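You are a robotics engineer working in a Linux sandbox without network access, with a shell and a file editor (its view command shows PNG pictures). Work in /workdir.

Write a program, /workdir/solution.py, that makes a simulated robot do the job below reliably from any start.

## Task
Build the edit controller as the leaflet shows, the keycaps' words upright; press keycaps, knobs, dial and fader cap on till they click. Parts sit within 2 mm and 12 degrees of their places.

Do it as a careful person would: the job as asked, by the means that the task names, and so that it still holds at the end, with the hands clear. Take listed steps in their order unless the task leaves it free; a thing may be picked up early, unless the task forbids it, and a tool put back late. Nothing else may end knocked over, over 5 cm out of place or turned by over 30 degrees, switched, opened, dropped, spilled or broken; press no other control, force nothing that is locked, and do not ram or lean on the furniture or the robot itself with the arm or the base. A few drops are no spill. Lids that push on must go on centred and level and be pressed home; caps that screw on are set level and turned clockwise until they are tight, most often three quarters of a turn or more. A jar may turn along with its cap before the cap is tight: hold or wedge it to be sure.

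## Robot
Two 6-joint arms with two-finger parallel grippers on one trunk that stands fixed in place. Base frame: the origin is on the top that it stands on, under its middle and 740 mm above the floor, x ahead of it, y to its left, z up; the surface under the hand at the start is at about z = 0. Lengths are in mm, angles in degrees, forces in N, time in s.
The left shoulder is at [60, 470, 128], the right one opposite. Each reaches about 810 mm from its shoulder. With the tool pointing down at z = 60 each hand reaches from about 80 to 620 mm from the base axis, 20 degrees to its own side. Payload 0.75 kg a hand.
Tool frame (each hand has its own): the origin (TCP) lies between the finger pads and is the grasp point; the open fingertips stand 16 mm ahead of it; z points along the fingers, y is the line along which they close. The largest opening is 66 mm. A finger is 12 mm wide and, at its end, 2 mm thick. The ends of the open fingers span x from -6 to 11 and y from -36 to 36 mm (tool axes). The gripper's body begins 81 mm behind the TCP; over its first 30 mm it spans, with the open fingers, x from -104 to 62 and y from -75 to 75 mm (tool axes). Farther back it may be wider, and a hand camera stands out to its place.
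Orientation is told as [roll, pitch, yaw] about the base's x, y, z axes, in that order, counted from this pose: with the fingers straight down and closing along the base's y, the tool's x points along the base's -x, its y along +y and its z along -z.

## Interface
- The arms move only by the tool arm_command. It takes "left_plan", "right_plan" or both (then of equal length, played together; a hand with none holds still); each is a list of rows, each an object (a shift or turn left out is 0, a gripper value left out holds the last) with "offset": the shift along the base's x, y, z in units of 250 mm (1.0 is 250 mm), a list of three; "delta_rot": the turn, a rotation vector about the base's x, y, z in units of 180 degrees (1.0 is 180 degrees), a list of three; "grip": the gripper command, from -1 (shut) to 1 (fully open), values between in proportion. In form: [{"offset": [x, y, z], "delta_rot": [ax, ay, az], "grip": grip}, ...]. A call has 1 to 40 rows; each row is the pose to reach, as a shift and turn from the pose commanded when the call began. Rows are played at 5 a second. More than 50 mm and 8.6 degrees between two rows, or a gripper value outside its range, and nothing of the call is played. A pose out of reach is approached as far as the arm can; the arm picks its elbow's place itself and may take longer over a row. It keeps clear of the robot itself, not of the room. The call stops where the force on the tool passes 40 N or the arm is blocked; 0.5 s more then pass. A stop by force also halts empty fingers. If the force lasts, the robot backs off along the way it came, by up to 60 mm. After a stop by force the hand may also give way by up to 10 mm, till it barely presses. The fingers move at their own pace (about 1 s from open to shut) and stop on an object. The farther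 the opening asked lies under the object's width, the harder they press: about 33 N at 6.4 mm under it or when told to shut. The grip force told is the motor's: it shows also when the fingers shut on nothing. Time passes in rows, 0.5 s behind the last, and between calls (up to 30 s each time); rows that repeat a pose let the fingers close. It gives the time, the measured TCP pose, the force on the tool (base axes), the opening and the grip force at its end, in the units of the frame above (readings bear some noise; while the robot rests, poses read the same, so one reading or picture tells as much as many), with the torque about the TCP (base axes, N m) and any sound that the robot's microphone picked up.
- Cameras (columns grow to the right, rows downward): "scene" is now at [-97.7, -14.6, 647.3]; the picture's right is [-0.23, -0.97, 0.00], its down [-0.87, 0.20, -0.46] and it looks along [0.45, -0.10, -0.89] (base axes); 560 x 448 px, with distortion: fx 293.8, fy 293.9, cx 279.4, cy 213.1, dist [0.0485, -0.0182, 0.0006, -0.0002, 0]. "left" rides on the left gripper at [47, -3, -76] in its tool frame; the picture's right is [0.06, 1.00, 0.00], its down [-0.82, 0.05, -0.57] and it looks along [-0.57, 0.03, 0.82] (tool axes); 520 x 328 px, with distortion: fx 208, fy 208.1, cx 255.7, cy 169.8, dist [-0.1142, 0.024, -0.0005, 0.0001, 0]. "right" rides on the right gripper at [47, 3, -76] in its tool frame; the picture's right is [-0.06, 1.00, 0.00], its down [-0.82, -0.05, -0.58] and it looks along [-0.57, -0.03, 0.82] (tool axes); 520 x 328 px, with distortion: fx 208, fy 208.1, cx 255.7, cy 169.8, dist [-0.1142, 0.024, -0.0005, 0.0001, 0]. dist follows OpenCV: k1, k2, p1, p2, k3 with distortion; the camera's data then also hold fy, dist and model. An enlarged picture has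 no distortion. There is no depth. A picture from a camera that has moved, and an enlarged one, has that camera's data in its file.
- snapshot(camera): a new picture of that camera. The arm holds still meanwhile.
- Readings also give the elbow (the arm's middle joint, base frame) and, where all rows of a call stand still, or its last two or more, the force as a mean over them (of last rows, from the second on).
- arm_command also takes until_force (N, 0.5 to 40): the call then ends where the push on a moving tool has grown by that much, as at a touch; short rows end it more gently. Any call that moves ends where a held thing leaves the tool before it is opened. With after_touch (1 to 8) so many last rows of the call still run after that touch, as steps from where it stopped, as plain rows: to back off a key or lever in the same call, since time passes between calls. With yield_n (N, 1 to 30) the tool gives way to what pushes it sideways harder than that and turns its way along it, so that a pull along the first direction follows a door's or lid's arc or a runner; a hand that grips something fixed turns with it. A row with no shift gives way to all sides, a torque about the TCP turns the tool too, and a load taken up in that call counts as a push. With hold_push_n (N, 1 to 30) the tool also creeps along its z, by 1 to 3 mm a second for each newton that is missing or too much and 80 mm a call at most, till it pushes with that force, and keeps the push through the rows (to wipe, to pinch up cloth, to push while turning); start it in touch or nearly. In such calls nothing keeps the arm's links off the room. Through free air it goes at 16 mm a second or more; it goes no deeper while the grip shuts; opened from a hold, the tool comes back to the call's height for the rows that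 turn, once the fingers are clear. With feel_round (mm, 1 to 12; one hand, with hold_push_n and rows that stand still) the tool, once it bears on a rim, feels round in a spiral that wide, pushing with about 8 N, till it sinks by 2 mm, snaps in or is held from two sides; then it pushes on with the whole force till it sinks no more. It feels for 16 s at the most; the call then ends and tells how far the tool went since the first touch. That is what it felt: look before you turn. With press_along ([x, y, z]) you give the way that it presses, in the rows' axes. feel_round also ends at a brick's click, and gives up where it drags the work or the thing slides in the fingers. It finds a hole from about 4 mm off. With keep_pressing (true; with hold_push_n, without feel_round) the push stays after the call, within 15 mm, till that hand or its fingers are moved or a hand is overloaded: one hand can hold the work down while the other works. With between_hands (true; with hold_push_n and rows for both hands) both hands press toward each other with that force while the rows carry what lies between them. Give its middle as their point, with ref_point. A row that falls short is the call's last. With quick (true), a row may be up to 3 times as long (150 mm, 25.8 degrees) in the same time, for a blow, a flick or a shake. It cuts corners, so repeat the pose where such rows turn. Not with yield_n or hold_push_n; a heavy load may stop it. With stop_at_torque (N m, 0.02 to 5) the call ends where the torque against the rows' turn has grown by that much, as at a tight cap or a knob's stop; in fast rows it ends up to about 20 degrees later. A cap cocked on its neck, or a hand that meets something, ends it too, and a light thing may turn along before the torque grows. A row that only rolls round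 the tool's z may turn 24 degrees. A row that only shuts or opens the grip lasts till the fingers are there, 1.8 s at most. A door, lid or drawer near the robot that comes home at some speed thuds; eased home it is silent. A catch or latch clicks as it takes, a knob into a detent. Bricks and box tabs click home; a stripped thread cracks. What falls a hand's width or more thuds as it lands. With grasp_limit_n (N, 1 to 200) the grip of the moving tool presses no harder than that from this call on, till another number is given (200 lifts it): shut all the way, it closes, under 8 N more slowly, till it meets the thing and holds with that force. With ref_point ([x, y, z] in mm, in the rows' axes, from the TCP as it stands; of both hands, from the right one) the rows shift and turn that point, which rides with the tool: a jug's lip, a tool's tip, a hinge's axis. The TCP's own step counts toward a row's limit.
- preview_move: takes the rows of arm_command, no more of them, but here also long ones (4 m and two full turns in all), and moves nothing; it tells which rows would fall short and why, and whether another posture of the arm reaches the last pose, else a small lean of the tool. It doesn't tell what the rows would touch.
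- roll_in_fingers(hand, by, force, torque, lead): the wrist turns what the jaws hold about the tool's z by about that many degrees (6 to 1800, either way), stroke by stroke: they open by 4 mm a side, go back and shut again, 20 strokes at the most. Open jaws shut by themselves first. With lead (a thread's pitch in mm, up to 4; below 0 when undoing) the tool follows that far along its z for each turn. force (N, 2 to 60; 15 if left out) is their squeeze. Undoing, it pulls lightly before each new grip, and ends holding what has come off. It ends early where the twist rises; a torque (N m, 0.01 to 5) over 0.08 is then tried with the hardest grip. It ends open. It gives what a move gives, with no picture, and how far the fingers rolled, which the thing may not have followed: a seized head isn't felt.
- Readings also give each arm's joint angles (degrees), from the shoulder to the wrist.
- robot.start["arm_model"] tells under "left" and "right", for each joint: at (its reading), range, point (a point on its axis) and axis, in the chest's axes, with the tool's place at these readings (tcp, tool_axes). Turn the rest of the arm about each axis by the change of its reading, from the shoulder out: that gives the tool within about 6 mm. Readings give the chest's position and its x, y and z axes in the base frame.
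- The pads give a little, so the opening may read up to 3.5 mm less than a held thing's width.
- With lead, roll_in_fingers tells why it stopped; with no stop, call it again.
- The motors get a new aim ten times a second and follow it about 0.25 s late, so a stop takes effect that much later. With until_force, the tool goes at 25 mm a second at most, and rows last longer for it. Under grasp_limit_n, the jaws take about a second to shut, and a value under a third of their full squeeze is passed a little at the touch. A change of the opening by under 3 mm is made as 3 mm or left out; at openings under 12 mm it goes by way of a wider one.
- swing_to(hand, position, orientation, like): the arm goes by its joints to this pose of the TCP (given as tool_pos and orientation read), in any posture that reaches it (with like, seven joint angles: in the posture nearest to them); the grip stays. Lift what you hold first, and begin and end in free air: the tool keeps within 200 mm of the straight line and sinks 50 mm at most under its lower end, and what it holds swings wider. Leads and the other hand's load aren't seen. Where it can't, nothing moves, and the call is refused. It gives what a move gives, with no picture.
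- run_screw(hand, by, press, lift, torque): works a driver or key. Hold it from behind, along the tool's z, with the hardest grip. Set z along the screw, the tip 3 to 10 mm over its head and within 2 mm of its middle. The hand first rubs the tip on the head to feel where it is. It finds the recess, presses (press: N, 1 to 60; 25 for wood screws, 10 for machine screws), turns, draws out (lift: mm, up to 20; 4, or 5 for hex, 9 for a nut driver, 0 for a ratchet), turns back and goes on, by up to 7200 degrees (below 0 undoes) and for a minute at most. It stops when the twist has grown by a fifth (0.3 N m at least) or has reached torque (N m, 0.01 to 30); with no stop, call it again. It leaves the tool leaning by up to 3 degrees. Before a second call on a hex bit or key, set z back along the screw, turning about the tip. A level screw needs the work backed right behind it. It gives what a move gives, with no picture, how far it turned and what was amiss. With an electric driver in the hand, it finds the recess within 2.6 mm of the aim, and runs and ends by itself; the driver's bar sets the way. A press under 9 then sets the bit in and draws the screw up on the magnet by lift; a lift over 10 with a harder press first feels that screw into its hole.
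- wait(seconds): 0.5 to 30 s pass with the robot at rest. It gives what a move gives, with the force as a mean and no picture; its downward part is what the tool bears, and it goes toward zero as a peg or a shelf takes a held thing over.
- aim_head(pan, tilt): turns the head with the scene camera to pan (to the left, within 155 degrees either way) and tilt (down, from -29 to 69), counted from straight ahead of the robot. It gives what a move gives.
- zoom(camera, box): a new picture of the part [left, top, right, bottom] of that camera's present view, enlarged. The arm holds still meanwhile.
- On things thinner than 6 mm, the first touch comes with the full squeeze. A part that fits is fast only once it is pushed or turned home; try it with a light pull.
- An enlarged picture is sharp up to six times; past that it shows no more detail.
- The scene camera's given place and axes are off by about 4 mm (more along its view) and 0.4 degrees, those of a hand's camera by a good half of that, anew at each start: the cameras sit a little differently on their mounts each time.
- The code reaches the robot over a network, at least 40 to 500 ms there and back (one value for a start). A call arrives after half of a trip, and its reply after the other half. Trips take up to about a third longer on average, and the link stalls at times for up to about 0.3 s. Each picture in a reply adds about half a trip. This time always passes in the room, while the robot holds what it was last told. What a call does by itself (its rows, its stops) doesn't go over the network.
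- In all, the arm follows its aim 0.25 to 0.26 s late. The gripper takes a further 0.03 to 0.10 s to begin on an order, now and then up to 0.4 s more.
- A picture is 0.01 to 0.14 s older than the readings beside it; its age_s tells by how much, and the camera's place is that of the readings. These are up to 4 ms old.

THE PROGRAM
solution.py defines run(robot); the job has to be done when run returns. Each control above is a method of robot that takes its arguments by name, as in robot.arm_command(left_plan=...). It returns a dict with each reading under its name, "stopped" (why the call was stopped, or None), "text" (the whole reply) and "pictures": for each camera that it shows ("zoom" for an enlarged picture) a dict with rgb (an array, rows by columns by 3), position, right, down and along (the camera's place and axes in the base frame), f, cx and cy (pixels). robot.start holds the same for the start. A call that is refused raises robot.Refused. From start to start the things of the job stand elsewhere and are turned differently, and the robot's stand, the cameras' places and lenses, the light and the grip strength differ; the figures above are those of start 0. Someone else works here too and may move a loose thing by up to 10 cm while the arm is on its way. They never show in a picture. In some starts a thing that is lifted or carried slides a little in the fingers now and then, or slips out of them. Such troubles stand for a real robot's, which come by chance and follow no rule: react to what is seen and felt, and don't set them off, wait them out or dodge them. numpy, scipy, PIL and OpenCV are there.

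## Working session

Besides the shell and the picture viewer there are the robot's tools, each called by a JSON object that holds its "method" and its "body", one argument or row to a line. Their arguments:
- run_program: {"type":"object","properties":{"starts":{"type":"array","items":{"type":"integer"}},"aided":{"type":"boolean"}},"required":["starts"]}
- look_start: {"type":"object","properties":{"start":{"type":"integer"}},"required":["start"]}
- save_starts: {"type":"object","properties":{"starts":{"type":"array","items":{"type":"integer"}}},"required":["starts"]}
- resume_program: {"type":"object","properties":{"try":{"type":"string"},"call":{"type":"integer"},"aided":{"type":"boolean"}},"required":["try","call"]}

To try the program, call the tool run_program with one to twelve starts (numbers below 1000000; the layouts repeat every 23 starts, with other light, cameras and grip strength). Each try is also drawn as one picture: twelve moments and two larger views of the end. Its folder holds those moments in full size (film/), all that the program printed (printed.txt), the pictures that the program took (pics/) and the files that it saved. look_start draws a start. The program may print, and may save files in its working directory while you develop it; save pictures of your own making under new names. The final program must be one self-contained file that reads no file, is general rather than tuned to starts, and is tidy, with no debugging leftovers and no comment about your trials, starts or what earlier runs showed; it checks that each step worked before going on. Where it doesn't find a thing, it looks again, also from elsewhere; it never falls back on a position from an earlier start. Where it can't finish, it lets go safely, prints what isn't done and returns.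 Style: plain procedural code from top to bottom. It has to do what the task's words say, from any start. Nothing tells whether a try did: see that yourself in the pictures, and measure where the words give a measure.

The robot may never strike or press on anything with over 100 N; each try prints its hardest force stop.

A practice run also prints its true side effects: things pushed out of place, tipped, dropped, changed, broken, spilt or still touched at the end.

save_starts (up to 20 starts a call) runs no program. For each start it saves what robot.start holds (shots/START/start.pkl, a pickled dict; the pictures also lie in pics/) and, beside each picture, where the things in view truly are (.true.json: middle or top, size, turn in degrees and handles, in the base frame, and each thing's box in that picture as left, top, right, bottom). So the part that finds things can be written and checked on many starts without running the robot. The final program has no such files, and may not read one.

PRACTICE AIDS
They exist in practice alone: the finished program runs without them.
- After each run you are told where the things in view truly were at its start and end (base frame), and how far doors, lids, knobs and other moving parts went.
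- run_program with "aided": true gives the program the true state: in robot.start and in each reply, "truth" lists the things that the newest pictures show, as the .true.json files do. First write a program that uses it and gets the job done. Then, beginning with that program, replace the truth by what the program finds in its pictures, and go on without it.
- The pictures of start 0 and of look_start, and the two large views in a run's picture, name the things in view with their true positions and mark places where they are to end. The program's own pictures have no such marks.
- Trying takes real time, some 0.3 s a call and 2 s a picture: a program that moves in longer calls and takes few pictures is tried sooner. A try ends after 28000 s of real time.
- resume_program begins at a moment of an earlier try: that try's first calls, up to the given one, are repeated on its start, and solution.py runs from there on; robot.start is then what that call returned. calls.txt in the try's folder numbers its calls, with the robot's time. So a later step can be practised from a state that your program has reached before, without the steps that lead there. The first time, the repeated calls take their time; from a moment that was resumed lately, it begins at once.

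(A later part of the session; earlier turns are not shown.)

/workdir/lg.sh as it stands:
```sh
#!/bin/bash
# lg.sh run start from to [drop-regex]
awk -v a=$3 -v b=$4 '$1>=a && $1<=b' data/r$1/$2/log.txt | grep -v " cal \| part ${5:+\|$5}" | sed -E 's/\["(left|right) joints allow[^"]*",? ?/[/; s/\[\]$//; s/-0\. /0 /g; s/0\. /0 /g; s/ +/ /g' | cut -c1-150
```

```bash
cd /workdir && ./lg.sh 30 2019 270 520 "CREEP\|hold\|case\|still" | cut -c1-125
```

```text
270 432s set on MARK keycap 0 [-0.5 -1.4 5.9] [-1.7 1.8 2.1 0 0.7 -0.1] [1. 0.7 10.5]
272 437s faces True 0.73 0.00
277 447s set on MARK keycap 1 [2. -1.4 5.9] [0.1 1.4 1.9 0.1 0.5 0 ] [1.2 1.2 5.5]
279 451s faces True 0.75 0.00
283 459s set on MARK keycap 2 [-0.5 0.2 8.4] [-2.3 3. 4.1 0 0.5 -0.3] [1.2 1.7 6. ]
285 464s faces True 0.73 0.00
290 473s set on MARK keycap 3 [0.4 -0.1 8.5] [-1.6 2.9 4.2 -0.2 0.7 -0.1] [-0.6 0.2 7.7]
292 478s faces True 0.73 0.00
295 485s set on MARK keycap 4 [0.1 -1.8 9.2] [-1.9 1.4 5.4 -0.2 0.5 -0.3] [-0.2 -1.3 6.1]
297 489s faces True 0.74 0.00
300 496s set on MARK keycap 5 [-0.4 0.6 9.4] [-2.1 3.9 5.1 -0.1 0.7 -0.2] [2.8 1.2 8.9]
302 500s faces True 0.73 0.00
305 508s set on MARK keycap 6 [0.3 1.9 9.5] [-1.7 4.8 5.3 0 0.6 -0.1] [0.4 -2. 5.7]
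307 512s faces True 0.73 0.00
310 520s set on MARK keycap 7 [-0.5 -1.2 9.5] [-2.2 2. 5.2 -0.1 0.5 -0.3] [1. -1.6 7.2]
312 524s faces True 0.73 0.00
315 531s set on MARK keycap 8 [1.6 0.4 9.3] [-0.3 3.7 5.3 -0.1 0.6 -0.2] [1.7 1.2 8.1]
317 535s faces True 0.74 0.00
322 545s set on MARK keycap 9 [-2.1 -0.3 7.2] [-3.5 2.6 3. -0.1 0.6 0 ] [-0.2 0.1 7.3]
324 549s faces True 0.74 0.00
327 556s set on MARK keycap 10 [0.4 -1.3 9.1] [-1.3 1.7 4.9 0 0.7 -0.1] [2.2 2.1 9.3]
329 560s faces True 0.73 0.00
333 569s set on MARK keycap 11 [2.3 -0.6 7.5] [0.4 2.6 3.7 -0.3 0.5 0 ] [0.7 0.1 6.8]
335 573s faces True 0.74 0.00
338 581s set on MARK keycap 12 [-2.8 1.4 9.4] [-4.3 4.6 5. 0 0.7 -0.2] [1.4 0.9 9.7]
340 585s faces True 0.74 0.00
344 593s set on MARK keycap 13 [3.6 -2.7 7.4] [1.9 0.5 3.4 -0.3 0.3 0.2] [-0.8 -1.5 6.4]
344 593s TROUBLE True
359 600s survey 0.90 [198.5 -53.5 39.5 6.2 -3.2 -131.2] [290.1 -47. 15. 0 0 0.4]
361 612s faces True 0.78 0.00
364 620s set on MARK keycap 0 [1.3 -2.9 9.3] [-0.8 -0.2 5.1 -0.1 0.6 -0.1] [0.6 -0.8 6.7]
366 624s faces True 0.73 0.00
369 631s set on MARK keycap 1 [-0.9 0.1 9.6] [-2.6 3.7 5.1 -0.2 0.6 -0.3] [1.7 -0.4 6.8]
371 635s faces True 0.73 0.00
374 643s set on MARK keycap 2 [-0.1 0.2 9.4] [-1.9 3.1 5.4 -0.2 0.7 -0.3] [0.5 0.3 6.8]
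376 647s faces True 0.73 0.00
379 654s set on MARK keycap 3 [0.7 1.5 9.4] [-1.1 4.7 5.2 -0.1 0.6 -0.2] [2.4 1.2 8.1]
381 658s faces True 0.73 0.00
386 668s set on MARK keycap 4 [-0.5 -1.3 7.5] [-2.2 1.6 3.7 0 0.6 -0.1] [0.2 0.4 8.1]
388 671s faces True 0.73 0.00
393 681s set on MARK keycap 5 [2.5 -0.2 6.6] [0.6 2.8 2.5 0 -0.1 -0.1] [-1.8 -0.8 8.5]
395 685s faces True 0.73 0.00
400 695s set on MARK keycap 6 [0.3 -1.1 6.7] [-1.7 1.8 2.6 -0.1 0.2 0.2] [0.2 -1. 8.2]
402 699s faces True 0.74 0.00
407 709s set on MARK keycap 7 [-3.1 2. 1.7] [-3.1 2. 1.7 0 0.3 0 ] [1.1 2.5 4.6]
409 713s faces True 0.74 0.00
414 723s set on MARK keycap 8 [2.8 -1.1 5.3] [0.7 1.9 1.4 0 0.5 0 ] [-0.2 0.8 5.7]
416 727s faces True 0.74 0.00
417 727s PUT ASIDE MARK keycap 18
420 739s set down [0.8 2.2 2.3] [-0.9 0.4 -0.3]
424 743s see MARK keycap 1.00 [-1.3 -2.1 0.8 0 0 -0.2]
424 743s faces True 0.90 0.00
424 743s MOVE MARK keycap right 0.06 [115.5 -236.3 21.8] 0.00 40.00 None
426 744s see MARK keycap 1.00 [0.2 -0.1 0.2 0 0 0 ]
426 744s faces True 0.89 0.00
427 747s closing [-1.4 -1.8 -4.1] [-0.1 1. 2. ]
428 748s closing [-0.3 -1.7 -1.5] [0 -0.3 2.7]
429 750s closing [0.3 -0.2 -0.5] [-0.1 1.2 2. ]
429 750s closed in [0.1 -0.3 0.5] [-0.1 1.2 2. ]
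430 751s shut 23.00 24.00
433 756s faces True 0.75 0.00
434 756s TROUBLE True
449 763s survey 0.90 [198.2 -53.6 39.4 6.4 -3.3 -131.1] [290.1 -47. 15. 0 0 0.4]
449 763s PUT ASIDE MARK keycap 18
451 804s set down [1. 2.4 1.6] [0.4 1.7 2.2]
455 808s see MARK keycap 1.00 [-1.8 -1.3 0.8 0 0 0.2]
455 808s faces True 0.90 0.00
455 808s inspect switch right 0.01
457 811s see switch 0.52 [-6.6 -4.4 -7.1 2.1 -0.3 -1.5]
457 811s locate 2 0.54 [-13.1 3.3 14.5 25.1 -24.3 -92.8]
457 811s inspect switch right 4.24
459 820s see switch 0.73 [-7.6 -3.3 -7.7 1. 0.1 -0.9]
459 820s locate 2 0.50 [-0.2 12.1 30.6 90.8 121.9 -32.1]
459 820s MOVE switch right 2.92 [240 -53.3 73.9] -24.93 34.00 [325. -125. 15.]
461 829s see switch 0.40 [-1.3 -0.3 -2.2 4.8 -0.5 -0.3]
461 829s locate 2 0.45 [9.7 6.3 40.5 117.1 118.6 -41.3]
461 829s MISSED 
475 836s survey 0.90 [198.1 -53.6 39.5 6.4 -3.3 -131.2] [290.1 -47. 15. 0 0 0.4]
475 836s inspect switch right 0.01
477 873s see switch 0.50 [-6.8 -4.6 -7.5 1.9 -0.2 -1.6]
477 873s locate 2 0.52 [-13. 3.2 14.4 24.9 -24.3 -92.8]
477 873s inspect switch right 4.24
479 882s see switch 0.74 [-7.5 -3.6 -7.8 1. 0.2 -0.9]
479 882s locate 2 0.50 [-13.6 7.9 14.9 25. -24.1 -92.8]
479 882s MOVE switch right 3.67 [235.6 -58.8 70.6] 24.94 34.00 [325. -125. 15.]
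482 896s see switch 0.58 [-0.5 -0.7 -1.1 0.1 -0.3 0.2]
482 896s locate 2 0.31 [17.7 0.6 38.7 0.9 -175.5 1.1]
483 902s closing [0.5 1. -1.4] [-1.5 -3.4 0.7]
484 904s closing [0.8 0.2 -0.7] [-1.2 -3.6 0.5]
484 904s closed in [0.3 0.4 0.9] [-1.2 -3.6 0.5]
485 906s shut 16.60 18.00
489 920s set down [-0.4 2.1 2.8] [0 1.7 6.2]
493 925s see switch 0.86 [0.1 -0.4 1. 0.2 1. 1.4]
493 925s MOVE switch right 0.88 [323.8 -118.8 43. ] 0.00 34.00 None
495 930s see switch 0.84 [-0.4 0.2 0.2 0.2 -0.4 -0.3]
496 932s closing [-0.4 -1.3 -3.4] [0.2 1.2 2.8]
497 934s closing [-0.5 -0.9 -0.5] [0.1 0.9 1.7]
497 934s closed in [0.9 0.5 0.5] [0.1 0.9 1.7]
498 935s shut 16.80 18.00
502 939s TROUBLE True
517 946s survey 0.90 [198.1 -53.6 39.5 6.4 -3.3 -131.2] [290.1 -47. 15. 0 0 0.4]
```

```bash
cd /workdir && ./lg.sh 30 2019 255 290 "CREEP" | cut -c1-125; echo ...; ./lg.sh 30 2019 500 1000 "CREEP\|hold\|case\|still\|closing\|faces\|press " | cut -c1-105 | head -120; python3 v.py 30 2019 283,407,416
```

```text
255 407s MOVE MARK keycap right 0.08 [215.7 -228.4 36.1] 0.00 40.00 None
257 410s see MARK keycap 1.00 [-0.5 -0.3 1. 0 0 -0.3]
257 410s faces True 0.90 0.00
258 412s closing [-1.7 -1.4 -3.5] [0.9 1.5 1.9]
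259 414s closing [-0.8 -0.1 -1.6] [0.5 0.7 2. ]
260 416s closing [-0.3 -0.4 -0.1] [0.4 1.2 1.5]
260 416s closed in [0.3 0.4 0.1] [0.4 1.2 1.5]
261 417s shut 23.00 24.00
264 422s hold MARK keycap 0.96 [2.1 0 -0.9 0 0.3 0 ]
264 422s faces True 0.76 0.00
265 422s case 0.77 [-0.4 0 -0.3 0.1 0.1 0 ]
270 432s case 0.73 [-0.8 1.8 0.3 -3.8 -2.2 -0.3]
270 432s set on MARK keycap 0 [-0.5 -1.4 5.9] [-1.7 1.8 2.1 0 0.7 -0.1] [1. 0.7 10.5]
272 437s hold MARK keycap 0.98 [0 0 0.1 0 -0.1 0 ]
272 437s faces True 0.73 0.00
273 437s case 0.76 [0.4 0 0 0 0.2 -0.1]
277 447s case 0.73 [-1.4 1.7 0.1 -3.7 -2.3 -0.1]
277 447s set on MARK keycap 1 [2. -1.4 5.9] [0.1 1.4 1.9 0.1 0.5 0 ] [1.2 1.2 5.5]
279 451s hold MARK keycap 0.95 [0 0 -0.1 0 -0.1 0 ]
279 451s faces True 0.75 0.00
280 451s case 0.77 [0.1 0.1 0.1 -0.1 0 -0.1]
283 459s case 0.73 [-1.1 1.5 0.3 -3.7 -2.5 -0.1]
283 459s set on MARK keycap 2 [-0.5 0.2 8.4] [-2.3 3. 4.1 0 0.5 -0.3] [1.2 1.7 6. ]
285 464s hold MARK keycap 0.98 [0 0 0 0 0 -0.]
285 464s faces True 0.73 0.00
286 464s case 0.76 [0 -0.1 0 0.1 0 0.1]
290 473s case 0.74 [-1.3 1.6 0.3 -3.8 -2.6 -0.2]
290 473s set on MARK keycap 3 [0.4 -0.1 8.5] [-1.6 2.9 4.2 -0.2 0.7 -0.1] [-0.6 0.2 7.7]
...
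502 939s TROUBLE True
517 946s survey 0.90 [198.1 -53.6 39.5 6.4 -3.3 -131.2] [290.1 -47. 15. 0 0 0.4]
524 993s set on switch 0 [2.5 1.2 8.9] [0.9 0 4.9 -0.3 -0.3 0 ] [-0.4 -0.5 7.1]
529 1003s set on switch 1 [-0.6 0.2 2.9] [-0.8 -0.1 2.8 -0.1 -0.1 0 ] [0.6 1.8 0.9]
535 1011s after switch 0.73 [-0.1 0.4 -0.1 0.6 -1.6 0.3]
535 1011s inspect switch right 2.10
537 1014s see switch 0.72 [-0.1 1.4 0.8 3.5 0.8 3.4]
537 1014s locate 2 0.60 [-0.2 2.2 25.5 128.4 -120.4 6.8]
537 1014s MOVE switch right 5.54 [215.3 -70.3 64.5] -49.87 34.00 [310 -140 15.]
539 1023s see switch 0.72 [0 -1.1 -0.8 0.4 0.7 0.2]
541 1027s closed in [0.2 -0.3 0.8] [-1.2 -3.5 1.5]
542 1029s shut 16.80 18.00
547 1044s set down [1.7 -1.6 1.1] [-0.7 0.1 1.2]
551 1049s see switch 0.88 [1.8 -0.6 1.4 0.1 0.2 0.9]
551 1049s MOVE switch right 0.89 [314.7 -141. 43.4] 0.00 34.00 None
554 1055s see switch 0.80 [0.1 -0.3 0.2 0 -0.3 0 ]
556 1059s closed in [0 0.1 1.4] [0.1 1.1 2.2]
557 1061s shut 16.80 18.00
564 1071s set on switch 0 [0.1 0.2 3. ] [0.2 0.2 2.8 -0.1 0.1 -0.1] [0.4 -0.1 1.1]
570 1077s after switch 0.76 [0.4 -0.1 0.1 -0.1 -0.3 0.3]
570 1077s MOVE MARK keycap right 0.06 [116.3 -236.5 21.8] -0.00 40.00 None
572 1081s see MARK keycap 1.00 [0 -0.1 0.1 0 0 0 ]
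575 1086s closed in [0.1 -0.4 -0.5] [-0.3 0.9 1.3]
576 1088s shut 23.00 24.00
582 1099s set on MARK keycap 0 [0.3 -0.7 1.9] [0.3 -0.8 1.8 -0.2 0.1 -0.1] [0.3 0.1 1.9]
588 1108s after MARK keycap 0.90 [0.2 -0.2 1.4 0 0.3 0.1]
596 1123s SOUND ['heard: snap'] ['heard']
598 1128s MOVE OUT keycap right 0.11 [275.2 -348.7 36.1] 0.00 40.00 None
600 1131s see OUT keycap 0.99 [-1.2 -1.3 1.1 0 -0.1 0.1]
603 1136s closed in [0.1 -0.3 0.8] [0.6 -0.8 1.8]
604 1138s shut 23.00 24.00
610 1149s set on OUT keycap 0 [-1.2 -1.2 6.2] [-1.2 -0.9 5.8 -0.4 0.7 -0.1] [0.8 0.8 6.4]
618 1162s set on OUT keycap 1 [2.1 -1.4 6. ] [0 1.6 3.5 -0.2 0.7 0.1] [1.4 3.8 7.3]
624 1170s set on OUT keycap 2 [1.5 0.2 2. ] [1.1 0.7 2.2 -0.3 0.1 0.1] [-0.9 -0.3 1.2]
630 1177s after OUT keycap 0.95 [0.3 0.8 1.1 -0.2 0.2 0.3]
638 1190s SOUND ['heard: snap'] ['heard']
640 1194s inspect BACK keycap right 3.28
642 1198s see BACK keycap 0.93 [-1.1 1. 1.2 0.2 0.8 0.3]
642 1198s MOVE BACK keycap right 6.62 [171.7 -340.1 24. ] 25.00 30.00 [121.1 -248.5 12. ]
644 1203s see BACK keycap 0.96 [0.6 -0.1 0 -0.7 0 -0.1]
645 1205s closed in [1.6 2. 5. ] [0 0.2 2. ]
645 1205s shut 30.10 14.00
647 1209s MISSED 
662 1213s survey 0.90 [197.3 -54.1 39.3 6.5 -3.3 -131.3] [290.1 -47. 15. 0 0 0.4]
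662 1213s inspect BACK keycap right 3.27
665 1228s see BACK keycap 0.91 [-1.1 1. 1.2 0.2 0.7 0.1]
665 1228s MOVE BACK keycap right 9.54 [170.7 -346. 27.2] -30.00 30.00 [110.5 -250.4 12. ]
668 1238s see BACK keycap 0.98 [0.1 0.2 0.2 -0.6 -0.1 0 ]
671 1243s closed in [-0.5 0.5 0.6] [-0.5 1.3 0.5]
672 1245s shut 13.10 14.00
677 1260s set down [3.5 0 2.5] [1.8 1.4 -2.3]
681 1265s see BACK keycap 0.90 [0.9 2.9 -0.8 6.5 0.3 0 ]
681 1265s MOVE BACK keycap right 5.21 [125.8 -239.3 23. ] 30.00 40.00 [115. -245. 0.]
683 1270s see BACK keycap 0.74 [-0.6 0.2 -0.2 -0.2 -0.2 0.1]
684 1272s closed in [1.3 1.8 6.9] [0.2 0.3 1.4]
684 1272s shut 40.20 24.00
686 1275s MISSED 
701 1279s survey 0.90 [197.3 -54.1 39.3 6.5 -3.3 -131.3] [290.1 -47. 15. 0 0 0.4]
701 1279s inspect BACK keycap right 2.23
703 1290s see BACK keycap 0.86 [0 1.6 -1. 0.8 0.9 -0.2]
703 1290s MOVE BACK keycap right 12.35 [125.3 -241. 23.6] 30.00 40.00 [115. -245. 0.]
705 1293s see BACK keycap 0.76 [0.5 -1.4 1.1 1.2 -1. 0.3]
706 1296s closed in [1.4 0.8 5.9] [0.4 0.6 1.5]
706 1296s shut 40.00 24.00
708 1299s MISSED 
723 1303s survey 0.90 [197.3 -54.1 39.3 6.5 -3.3 -131.3] [290.1 -47. 15. 0 0 0.4]
723 1303s inspect BACK keycap right 2.23
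725 1313s see BACK keycap 0.86 [0 1.8 -0.7 0.8 0.4 -0.3]
725 1313s MOVE BACK keycap right 3.15 [122.1 -246.3 27.8] -0.00 40.00 [113.8 -251.9 12. ]
727 1316s see BACK keycap 0.91 [0.5 -1.4 0.8 -0.3 0 0.3]
728 1318s closed in [2.9 -0.2 5.8] [-0.9 0.9 2.2]
728 1318s shut 40.00 24.00
730 1321s MISSED 
745 1324s survey 0.89 [197.3 -54.1 39.4 6.4 -3.3 -131.3] [290.1 -47. 15. 0 0 0.4]
745 1324s inspect BACK keycap right 2.25
747 1335s see BACK keycap 0.85 [0.2 1. -0.1 0.3 0.3 -0.3]
747 1335s MOVE BACK keycap right 3.19 [116.8 -246.8 27. ] 0.00 30.00 [108.1 -243.8 12. ]
749 1340s see BACK keycap 0.96 [-0.4 1.1 0.7 0.2 -0.1 -0.2]
750 1342s closed in [-1.2 3.6 5.2] [1.1 0.9 2.7]
750 1342s shut 30.10 14.00
752 1345s MISSED 
767 1351s survey 0.90 [197.3 -54.1 39.3 6.5 -3.3 -131.3] [290.1 -47. 15. 0 0 0.4]
767 1351s inspect BACK keycap right 2.24
769 1362s see BACK keycap 0.85 [0 1.3 -0.9 0.8 0.5 -0.4]
769 1362s MOVE BACK keycap right 3.23 [123.2 -251.8 27.2] -0.00 30.00 [121.9 -246.2 12. ]
771 1366s see BACK keycap 0.96 [0.8 -0.1 1.1 -0.5 -0.6 -0.1]
774 1372s closed in [0.2 -0.4 0.5] [0 0.3 2.4]
775 1373s shut 13.10 14.00
779 1384s set down [0.9 1. 3.2] [-0.1 1.7 -1.7]
783 1389s see BACK keycap 0.77 [-3.7 -1.3 2.9 -0.5 1. 0.8]
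783 1389s MOVE BACK keycap right 5.73 [104.2 -238.8 21.8] 25.00 40.00 [310 -155. 15.]
785 1393s see BACK keycap 0.94 [0.3 1.9 0.2 0.5 0.9 -0.1]
788 1399s closed in [-0.4 0.9 0.6] [-0.3 0.8 1.9]
789 1400s shut 23.40 24.00
794 1415s set down [0.3 0.4 2. ] [-0.5 -0.5 3.2]
798 1419s see BACK keycap 0.99 [0.8 2.7 0.9 -0.1 0 -0.3]
798 1419s MOVE BACK keycap right 0.19 [311.5 -154.5 36.9] 0.00 40.00 None
800 1422s see BACK keycap 0.83 [-0.2 -0.2 0 0.1 0 -0.4]
802 1426s closed in [0.4 0.7 0 ] [0.1 0.2 1.2]
803 1428s shut 23.40 24.00
809 1439s set on BACK keycap 0 [0.3 -2.5 6.3] [-1.5 0.6 4.1 -0.1 0.6 -0.1] [0.8 1.5 5.8]
814 1447s set on BACK keycap 1 [0.5 -0.2 1.6] [0 0.9 0.9 -0.2 0.2 0 ] [2.1 4.9 6.6]
820 1454s after BACK keycap 0.96 [-0.9 -0.2 1.9 0.1 -0.3 0.3]
827 1466s SOUND ['heard: snap'] ['heard']
829 1470s MOVE STOP keycap right 0.09 [274.2 -228.2 36.1] -0.00 40.00 None
831 1473s see STOP keycap 1.00 [-0.3 -0.8 1.5 0 0 -0.1]
833 1477s closed in [0.1 0.7 1. ] [1.6 0.4 2.4]
834 1478s shut 23.00 24.00
840 1488s set on STOP keycap 0 [-1.3 -1.8 5.3] [-1.2 -2. 6.3 -0.3 0.5 0 ] [-0.2 -2. 5.6]
845 1498s set on STOP keycap 1 [1.2 0 1.8] [1.2 0.2 1.7 -0.4 0.2 0.1] [1.5 2.2 2.3]
851 1506s after STOP keycap 0.91 [0.7 0.1 2. 0.1 -0.2 0.2]
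856 1516s SOUND ['heard: snap'] ['heard']
858 1520s MOVE PLAY keycap right 0.09 [217.2 -288.6 36.1] 0.00 40.00 None
860 1523s see PLAY keycap 1.00 [-0.8 -0.8 0.9 0.1 0 -0.1]
863 1528s closed in [0.4 0.4 0 ] [0.7 1.2 1.8]
864 1530s shut 23.00 24.00
870 1539s set on PLAY keycap 0 [-1.8 -1.2 6.2] [-1.6 -1.7 6.3 -0.4 0.7 -0.2] [-0.9 -0.3 7.7]
876 1547s set on PLAY keycap 1 [1. 0.5 1.6] [1. 0.5 1.5 -0.3 0.3 -0.2] [-0.9 -0.9 3.1]
882 1553s after PLAY keycap 0.92 [0.4 0.4 1.5 -0.1 0.4 0.1]
886 1561s SOUND ['heard: snap'] ['heard']
```

View /workdir/m.png

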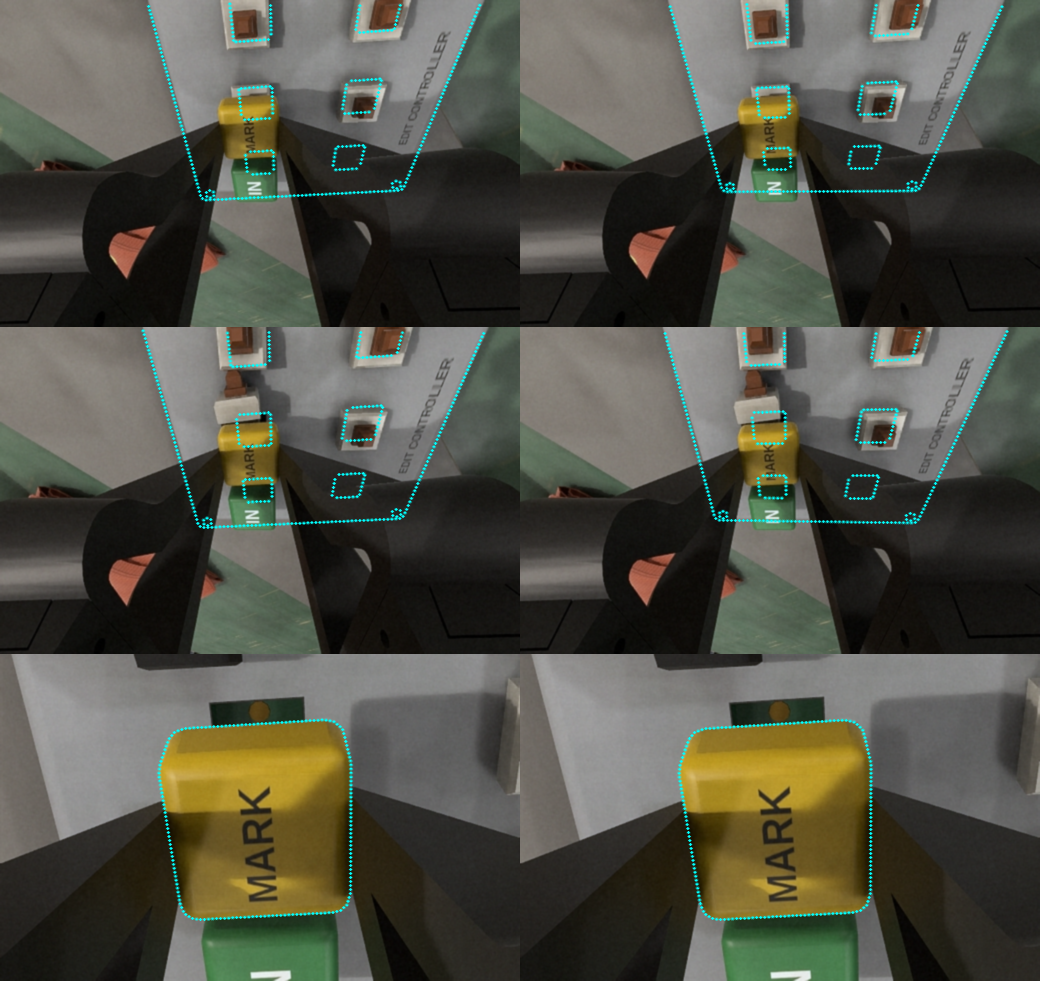

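```bash
cd /workdir; ls; cat src/d_arm.py
```

```text
build.py
bundle.py
data
debug.py
dev.py
e1.py
e2.py
e3.py
ed.py
exp1.py
exp2.py
exp3.py
exp4.py
exp5.py
exp6.py
exp7.py
exp_survey.py
explib.py
explib2.py
kin.py
lg.sh
m.png
m1.png
mont.py
pics
plot.py
runs
sc.py
shots
show_truth.py
sm.sh
solution.py
src
src_old
start0
t_arm.py
t_aug.py
t_board.py
t_bundle.py
t_case.py
t_casedim.py
t_close.py
t_cmp.py
t_col.py
t_creep.py
t_dial.py
t_dims.py
t_down.py
t_face.py
t_face2.py
t_h2.py
t_h3.py
t_h4.py
t_h5.py
t_head.py
t_hold.py
t_k.py
t_leaf.py
t_loop.py
t_miss.py
t_mock.py
t_moved.py
t_over.py
t_parts.py
t_plan.py
t_press.py
t_search.py
t_seat.py
t_self.py
t_self2.py
t_self3.py
t_self4.py
t_sweep.py
t_x.py
v.py
vt.py
# ---------------------------------------------------------------- the arms
# Joints: waist, shoulder, elbow, forearm roll, wrist pitch, tool roll.

SHOULDERS = dict(left=np.array([60.0, 470.0, 128.1]), right=np.array([60.0, -470.0, 128.1]))
LOWEST, HIGHEST = np.array([-120, -95, 25, -150, 18, -168]), np.array([120, 66, 165, 150, 122, 168])
PARKED = np.array([0.0, -25, 110, 0, 95, 0])
DOWN = np.diag([-1.0, 1, -1])
# How the joints lag: by their weight, by their friction, outward and sideways on the way down (mm), and under a torque (N m a degree).
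SAG = np.array([0, 1.0, 0.5, 0, 0, 0])
PLAY = np.array([0.22, 0.6, 0.3, 0.2, 0.2, 0.35])
DRIFT = np.array([1.5, 0.6, 0])
STIFFNESS = np.array([3, 4, 3, 1, 1.5, 1])
PINCH = np.array([4.0, 0, 14])
# What is unknown about an arm: its joints' zeros, its camera's mount, and its base in the scene camera's frame.
ARM_DOUBT = np.array([0.8, 0.8, 0.8, 2.5, 2, 2.5, 1.4, 1.4, 1.4, 0.3, 0.3, 0.3, 6, 6, 4, 0.25, 0.25, 0.4])


def chain(hand, joints):
    """The tool's pose, and a point on each joint's axis with that axis."""
    waist = rz(joints[0])
    upper = waist @ ry(joints[1])
    elbow = SHOULDERS[hand] + upper @ (59.55, 0, 300)
    lower = upper @ ry(joints[2] - 90)
    wrist = elbow + 300 * lower[:, 0]
    bent = lower @ rx(joints[3]) @ ry(joints[4])
    axes = bent @ rx(joints[5]) @ ry(90)
    return (frame(axes, wrist + 199.7 * axes[:, 2]), np.array([SHOULDERS[hand]] * 2 + [elbow] + [wrist] * 3),
            np.array([UP, waist[:, 1], waist[:, 1], lower[:, 0], bent[:, 1], bent[:, 0]]))


def solve(hand, pose):
    """The joint angles for a tool pose; beyond the arm's reach they are those of the stretched arm."""
    wrist = pose[:3, 3] - 199.7 * pose[:3, 2] - SHOULDERS[hand]
    span, upper, kink = norm(wrist), np.hypot(59.55, 300), np.arctan2(59.55, 300)
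    waist = np.arctan2(wrist[1], wrist[0])
    shoulder = np.arctan2(norm(wrist[:2]), wrist[2]) - kink - np.arccos(np.clip((upper ** 2 + span ** 2 - 9e4) / (2 * upper * span), -1, 1))
    elbow = np.pi + kink - np.arccos(np.clip((upper ** 2 + 9e4 - span ** 2) / (600 * upper), -1, 1))
    rest = (rz(np.degrees(waist)) @ ry(np.degrees(shoulder + elbow) - 90)).T @ pose[:3, :3] @ ry(-90)
    return np.degrees([waist, shoulder, elbow, np.arctan2(rest[1, 0], -rest[2, 0]), np.arccos(np.clip(rest[0, 0], -1, 1)),
                       np.arctan2(rest[0, 1], rest[0, 2])])


def new_arm(robot, hand):
    side = 1 if hand == "left" else -1
    axes = Rotation.from_matrix(np.array([[0.06 * side, 1, 0], [-0.82, 0.05 * side, -0.572], [-0.572, 0.033 * side, 0.82]]).T).as_matrix()
    arm = Record(robot=robot, hand=hand, mount=frame(axes @ rx(-0.27), (47.2, -3 * side, -76.3)), errors=np.zeros(18), white=np.ones(3),
                 held=None, hold=None, width=0.0, adrift=True, parked=False, clicks=0)
    take_readings(arm, robot.start)
    arm.aim = arm.joints - SAG
    arm.camera_to_tool = inv(as_view(robot.start["pictures"][hand])["camera"]) @ chain(hand, arm.joints)[0]
    return arm


def take_readings(arm, reply):
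    roll, pitch, yaw = reply[arm.hand + "_orientation"]
    arm.joints = solve(arm.hand, frame(rz(yaw) @ ry(pitch) @ rx(roll) @ DOWN, reply[arm.hand + "_tool_pos"]))
    arm.gap = reply[arm.hand + "_finger_gap"]
    arm.force = np.array(reply[arm.hand + "_contact_force"])
    listen(arm, reply)
    arm.reply = reply  #D


def listen(arm, reply):
    arm.clicks += any(word in str(reply.get("heard")) for word in ("snap", "click"))


def tool_pose(arm, joints=None, errors=None):
    errors = arm.errors if errors is None else errors
    return twist(errors[12:]) @ chain(arm.hand, (arm.joints if joints is None else joints) + errors[:6])[0]


def camera_pose(arm, joints=None, errors=None):
    errors = arm.errors if errors is None else errors
    return tool_pose(arm, joints, errors) @ arm.mount @ twist(errors[6:12])


def joints_for(arm, pose):
    return solve(arm.hand, inv(twist(arm.errors[12:])) @ pose) - arm.errors[:6]


def in_reach(joints):
    return bool(((joints > LOWEST) & (joints < HIGHEST)).all())


def leg(arm, start, end, stride):
    """Joint aims from start to end that take the tool along a straight line."""
    ends = [chain(arm.hand, joints)[0][:3, 3] for joints in (start, end)]
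    count = int(norm(ends[1] - ends[0]) / stride) + 1
    while True:
        shares = np.arange(count + 1) / count
        poses = [frame(chain(arm.hand, start + (end - start) * share)[0][:3, :3], ends[0] + (ends[1] - ends[0]) * share) for share in shares]
        largest = max(norm(turn_vector(inv(a) @ b)) for a, b in zip(poses, poses[1:]))
        if largest < 8.3:
            return [solve(arm.hand, pose) for pose in poses[1:-1]] + [end]
        count = max(count + 1, int(count * largest / 8.3))


def command(arm, aims, gap=None, stride=45.0):
    """Plays joint aims as rows of at most this stride. Tells whether they ran to their end."""
    aims = [aim for start, end in zip([arm.aim] + aims, aims) for aim in leg(arm, start, end, stride)]
    arm.parked = False
    for first in range(0, len(aims), 20):
        start, rows = chain(arm.hand, arm.aim)[0], []
        for aim in aims[first:first + 20]:
            pose = chain(arm.hand, aim)[0]
            rows.append(dict(offset=((pose[:3, 3] - start[:3, 3]) / 250).tolist(), delta_rot=(turn_vector(pose @ inv(start)) / 180).tolist()))
            if gap is not None:
                rows[-1]["grip"] = float(np.clip(gap / 33 - 1, -1, 1))
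        try:
            reply = arm.robot.arm_command(**{arm.hand + "_plan": rows})
        except arm.robot.Refused:
            note("REFUSED rows")  #D
            arm.adrift = True
            return False
        take_readings(arm, reply)
        short = "out of reach" in reply["text"]
        arm.adrift = arm.adrift or short
        if reply["stopped"] or (short and np.abs(arm.joints - SAG - aim).max() > 3):
            note("STOP", arm.hand, reply["stopped"], tool_pose(arm)[:3, 3], heard(arm))  #D
            arm.aim, arm.adrift = arm.joints, True
            return False
        arm.aim = aim
    return True


def go(arm, poses, stride=40.0, gap=None):
    """Moves the tool through these poses. Tells whether it got to the last."""
    aims, before = [], arm.joints
    for pose in poses:
        joints = joints_for(arm, pose)
        aims.append(joints - SAG + PLAY * np.clip((joints - before) / 0.4, -1, 1))
        before = joints
    there = command(arm, aims, gap, stride) and np.abs(arm.joints - joints).max() < 3
    if not there: note("SHORT", arm.hand, arm.joints - joints, joints, heard(arm))  #D
    arm.adrift = arm.adrift or not there
    return there


def overhead(arm, pose):
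    """An upright tool pose that is clear of everything on the table, above this one or as near to that as the arm reaches."""
    inward = unit((SHOULDERS[arm.hand] - pose[:3, 3]) * (1, 1, 0))
    for nearer in range(0, 200, 10):
        via = frame(turn_onto(pose[:3, 2], -UP) @ pose[:3, :3], pose[:3, 3] + max(125 - pose[2, 3], 0) * UP + nearer * inward)
        joints = joints_for(arm, via)
        if joints[2] > LOWEST[2] + 5:
            break
    return tool_pose(arm, np.clip(joints, LOWEST, HIGHEST))


def rise(arm):
    """Lifts the hand clear. After a stop the arm's own aim is not known, so it is given anew."""
    here = tool_pose(arm)
    if here[2, 3] < 110 or arm.adrift:
        go(arm, [moved(here, (0, 0, 15)), overhead(arm, here)] if here[2, 3] < 110 else [here])
    if arm.adrift:
        pose = chain(arm.hand, arm.aim)[0]
        orientation = Rotation.from_matrix(pose[:3, :3] @ DOWN).as_euler("xyz", degrees=True)
        try:
            take_readings(arm, arm.robot.swing_to(hand=arm.hand, position=pose[:3, 3].tolist(), orientation=orientation.tolist()))
            arm.adrift = False
        except arm.robot.Refused:
            note("REFUSED")  #D
            arm.aim = arm.joints - SAG


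def park(arm):
    if not arm.parked:
        rise(arm)
        arm.parked = go(arm, [tool_pose(arm, PARKED)], 45)


def travel(cell, arm, pose, gap=None):
    """Takes the tool to a pose near the table, from above, with the other arm out of the way."""
    for other in cell.arms:
        if other is not arm:
            park(other)
    if arm.adrift:
        rise(arm)
    here = tool_pose(arm)
    if norm((pose - here)[:2, 3]) < 15 and norm(turn_vector(inv(here) @ pose)) < 15:
        return go(arm, [pose], 15, gap)
    return go(arm, [overhead(arm, here), overhead(arm, pose), pose], 40, gap)


def close_in(arm, pose):
    """Takes the tool the last bit to a pose. Where friction makes it miss, it comes in anew with its aim corrected. Returns what it still lacks."""
    aim = pose
    for _ in range(3):
        there = go(arm, [moved(aim, -9 * pose[:3, 2]), moved(aim, 1.5 * UP)], 7)
        miss = apply(pose, PINCH) - apply(tool_pose(arm), PINCH)
        note("closing", miss, arm.force)  #D
        if not there or miss @ pose[:3, 2] > 5 or norm(miss / (2, 2, 1.6)) < 1:
            break
        aim = moved(aim, 0.7 * miss.clip(-4, 4))
    return miss


def pushing(arm, joints, force):
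    """The joint aim with which the arm stands at these angles and pushes with a force."""
    tool, places, axes = chain(arm.hand, joints + arm.errors[:6])
    return joints - SAG + np.cross(axes, apply(tool, PINCH) - places) @ force / 1000 / STIFFNESS


def bear(arm, up, force):
    """Pushes down with this force from where the tool is."""
    return command(arm, [(arm.aim + 3 * pushing(arm, arm.joints, -force * up)) / 4] + [pushing(arm, arm.joints, -force * up)] * 2, None, 15)


def lower(arm, pose, up, sink):
    """Lowers the tool to a pose and, with a light push, this far beyond. The joints come in from the same side each time, so a miss repeats."""
    pose = moved(pose, -rz(joints_for(arm, pose)[0]) @ DRIFT)
    course = [(22, 0, 1), (22, 0, 0.5), (20, 0, 0.2)] + [(height, 0, 0) for height in (17, 14, 11, 8, 6, 4, 2, 0)]
    course += [(-sink * share, sink * push, 0) for share, push in ((0.35, 0), (0.7, 0.1), (1, 0.3), (1, 0.55), (1, 0.8))]
    return command(arm, [pushing(arm, joints_for(arm, moved(pose, height * up)), -force * up) + (0.2 - back) * np.array([1, 0, 0, 1, 0, 1.5])
                         for height, force, back in course], None, 15)


def fingers(gap):
    """The fingers as a shape that hides things, in the tool's frame."""
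    wedge = [(-1, 0, 16), (9.2, 0, 16), (-1, 1.5, 16), (9.2, 1.5, 16), (-22, 4, -42), (22, 4, -42), (-22, 24, -42), (22, 24, -42)]
    root = [(x, y, z) for x, z in ((-22, -42), (22, -41), (28, -46), (32, -70), (-32, -70)) for y in (4, 45)]
    return [piece(None, (np.array(points) + (0, gap / 2, 0)) * (1, side, 1)) for points in (wedge, root) for side in (1, -1)]


def look(arm, point=None, times=1.5):
    """An enlarged view from the hand's camera, around a point in the room or else of the middle. The arm may have settled since its last reading."""
    given = arm.robot.start["pictures"][arm.hand]
    size = np.array(given["rgb"].shape[1::-1])
    middle = size / 2
    if point is not None:
        middle = project(dict(camera=camera_pose(arm), f=given["f"], centre=np.array([given["cx"], given["cy"]])), point)
    half = size / times / 2
    middle = np.clip(middle, half, size - half)
    reply = arm.robot.zoom(camera=arm.hand, box=np.r_[middle - half, middle + half].round().astype(int).tolist())
    listen(arm, reply)
    view = as_view(reply["pictures"]["zoom"], None, arm.white)
    creep = tool_pose(arm)[:3, 3]  #D
    arm.joints = solve(arm.hand, view["camera"] @ arm.camera_to_tool)
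    view.update(camera=camera_pose(arm), blockers=[(fingers(arm.gap), tool_pose(arm))])
    view["call"], view["white"] = CALLS[0], arm.white  #D
    if norm(tool_pose(arm)[:3, 3] - creep) > 1: note("CREEP", tool_pose(arm)[:3, 3] - creep)  #D
    return view
```

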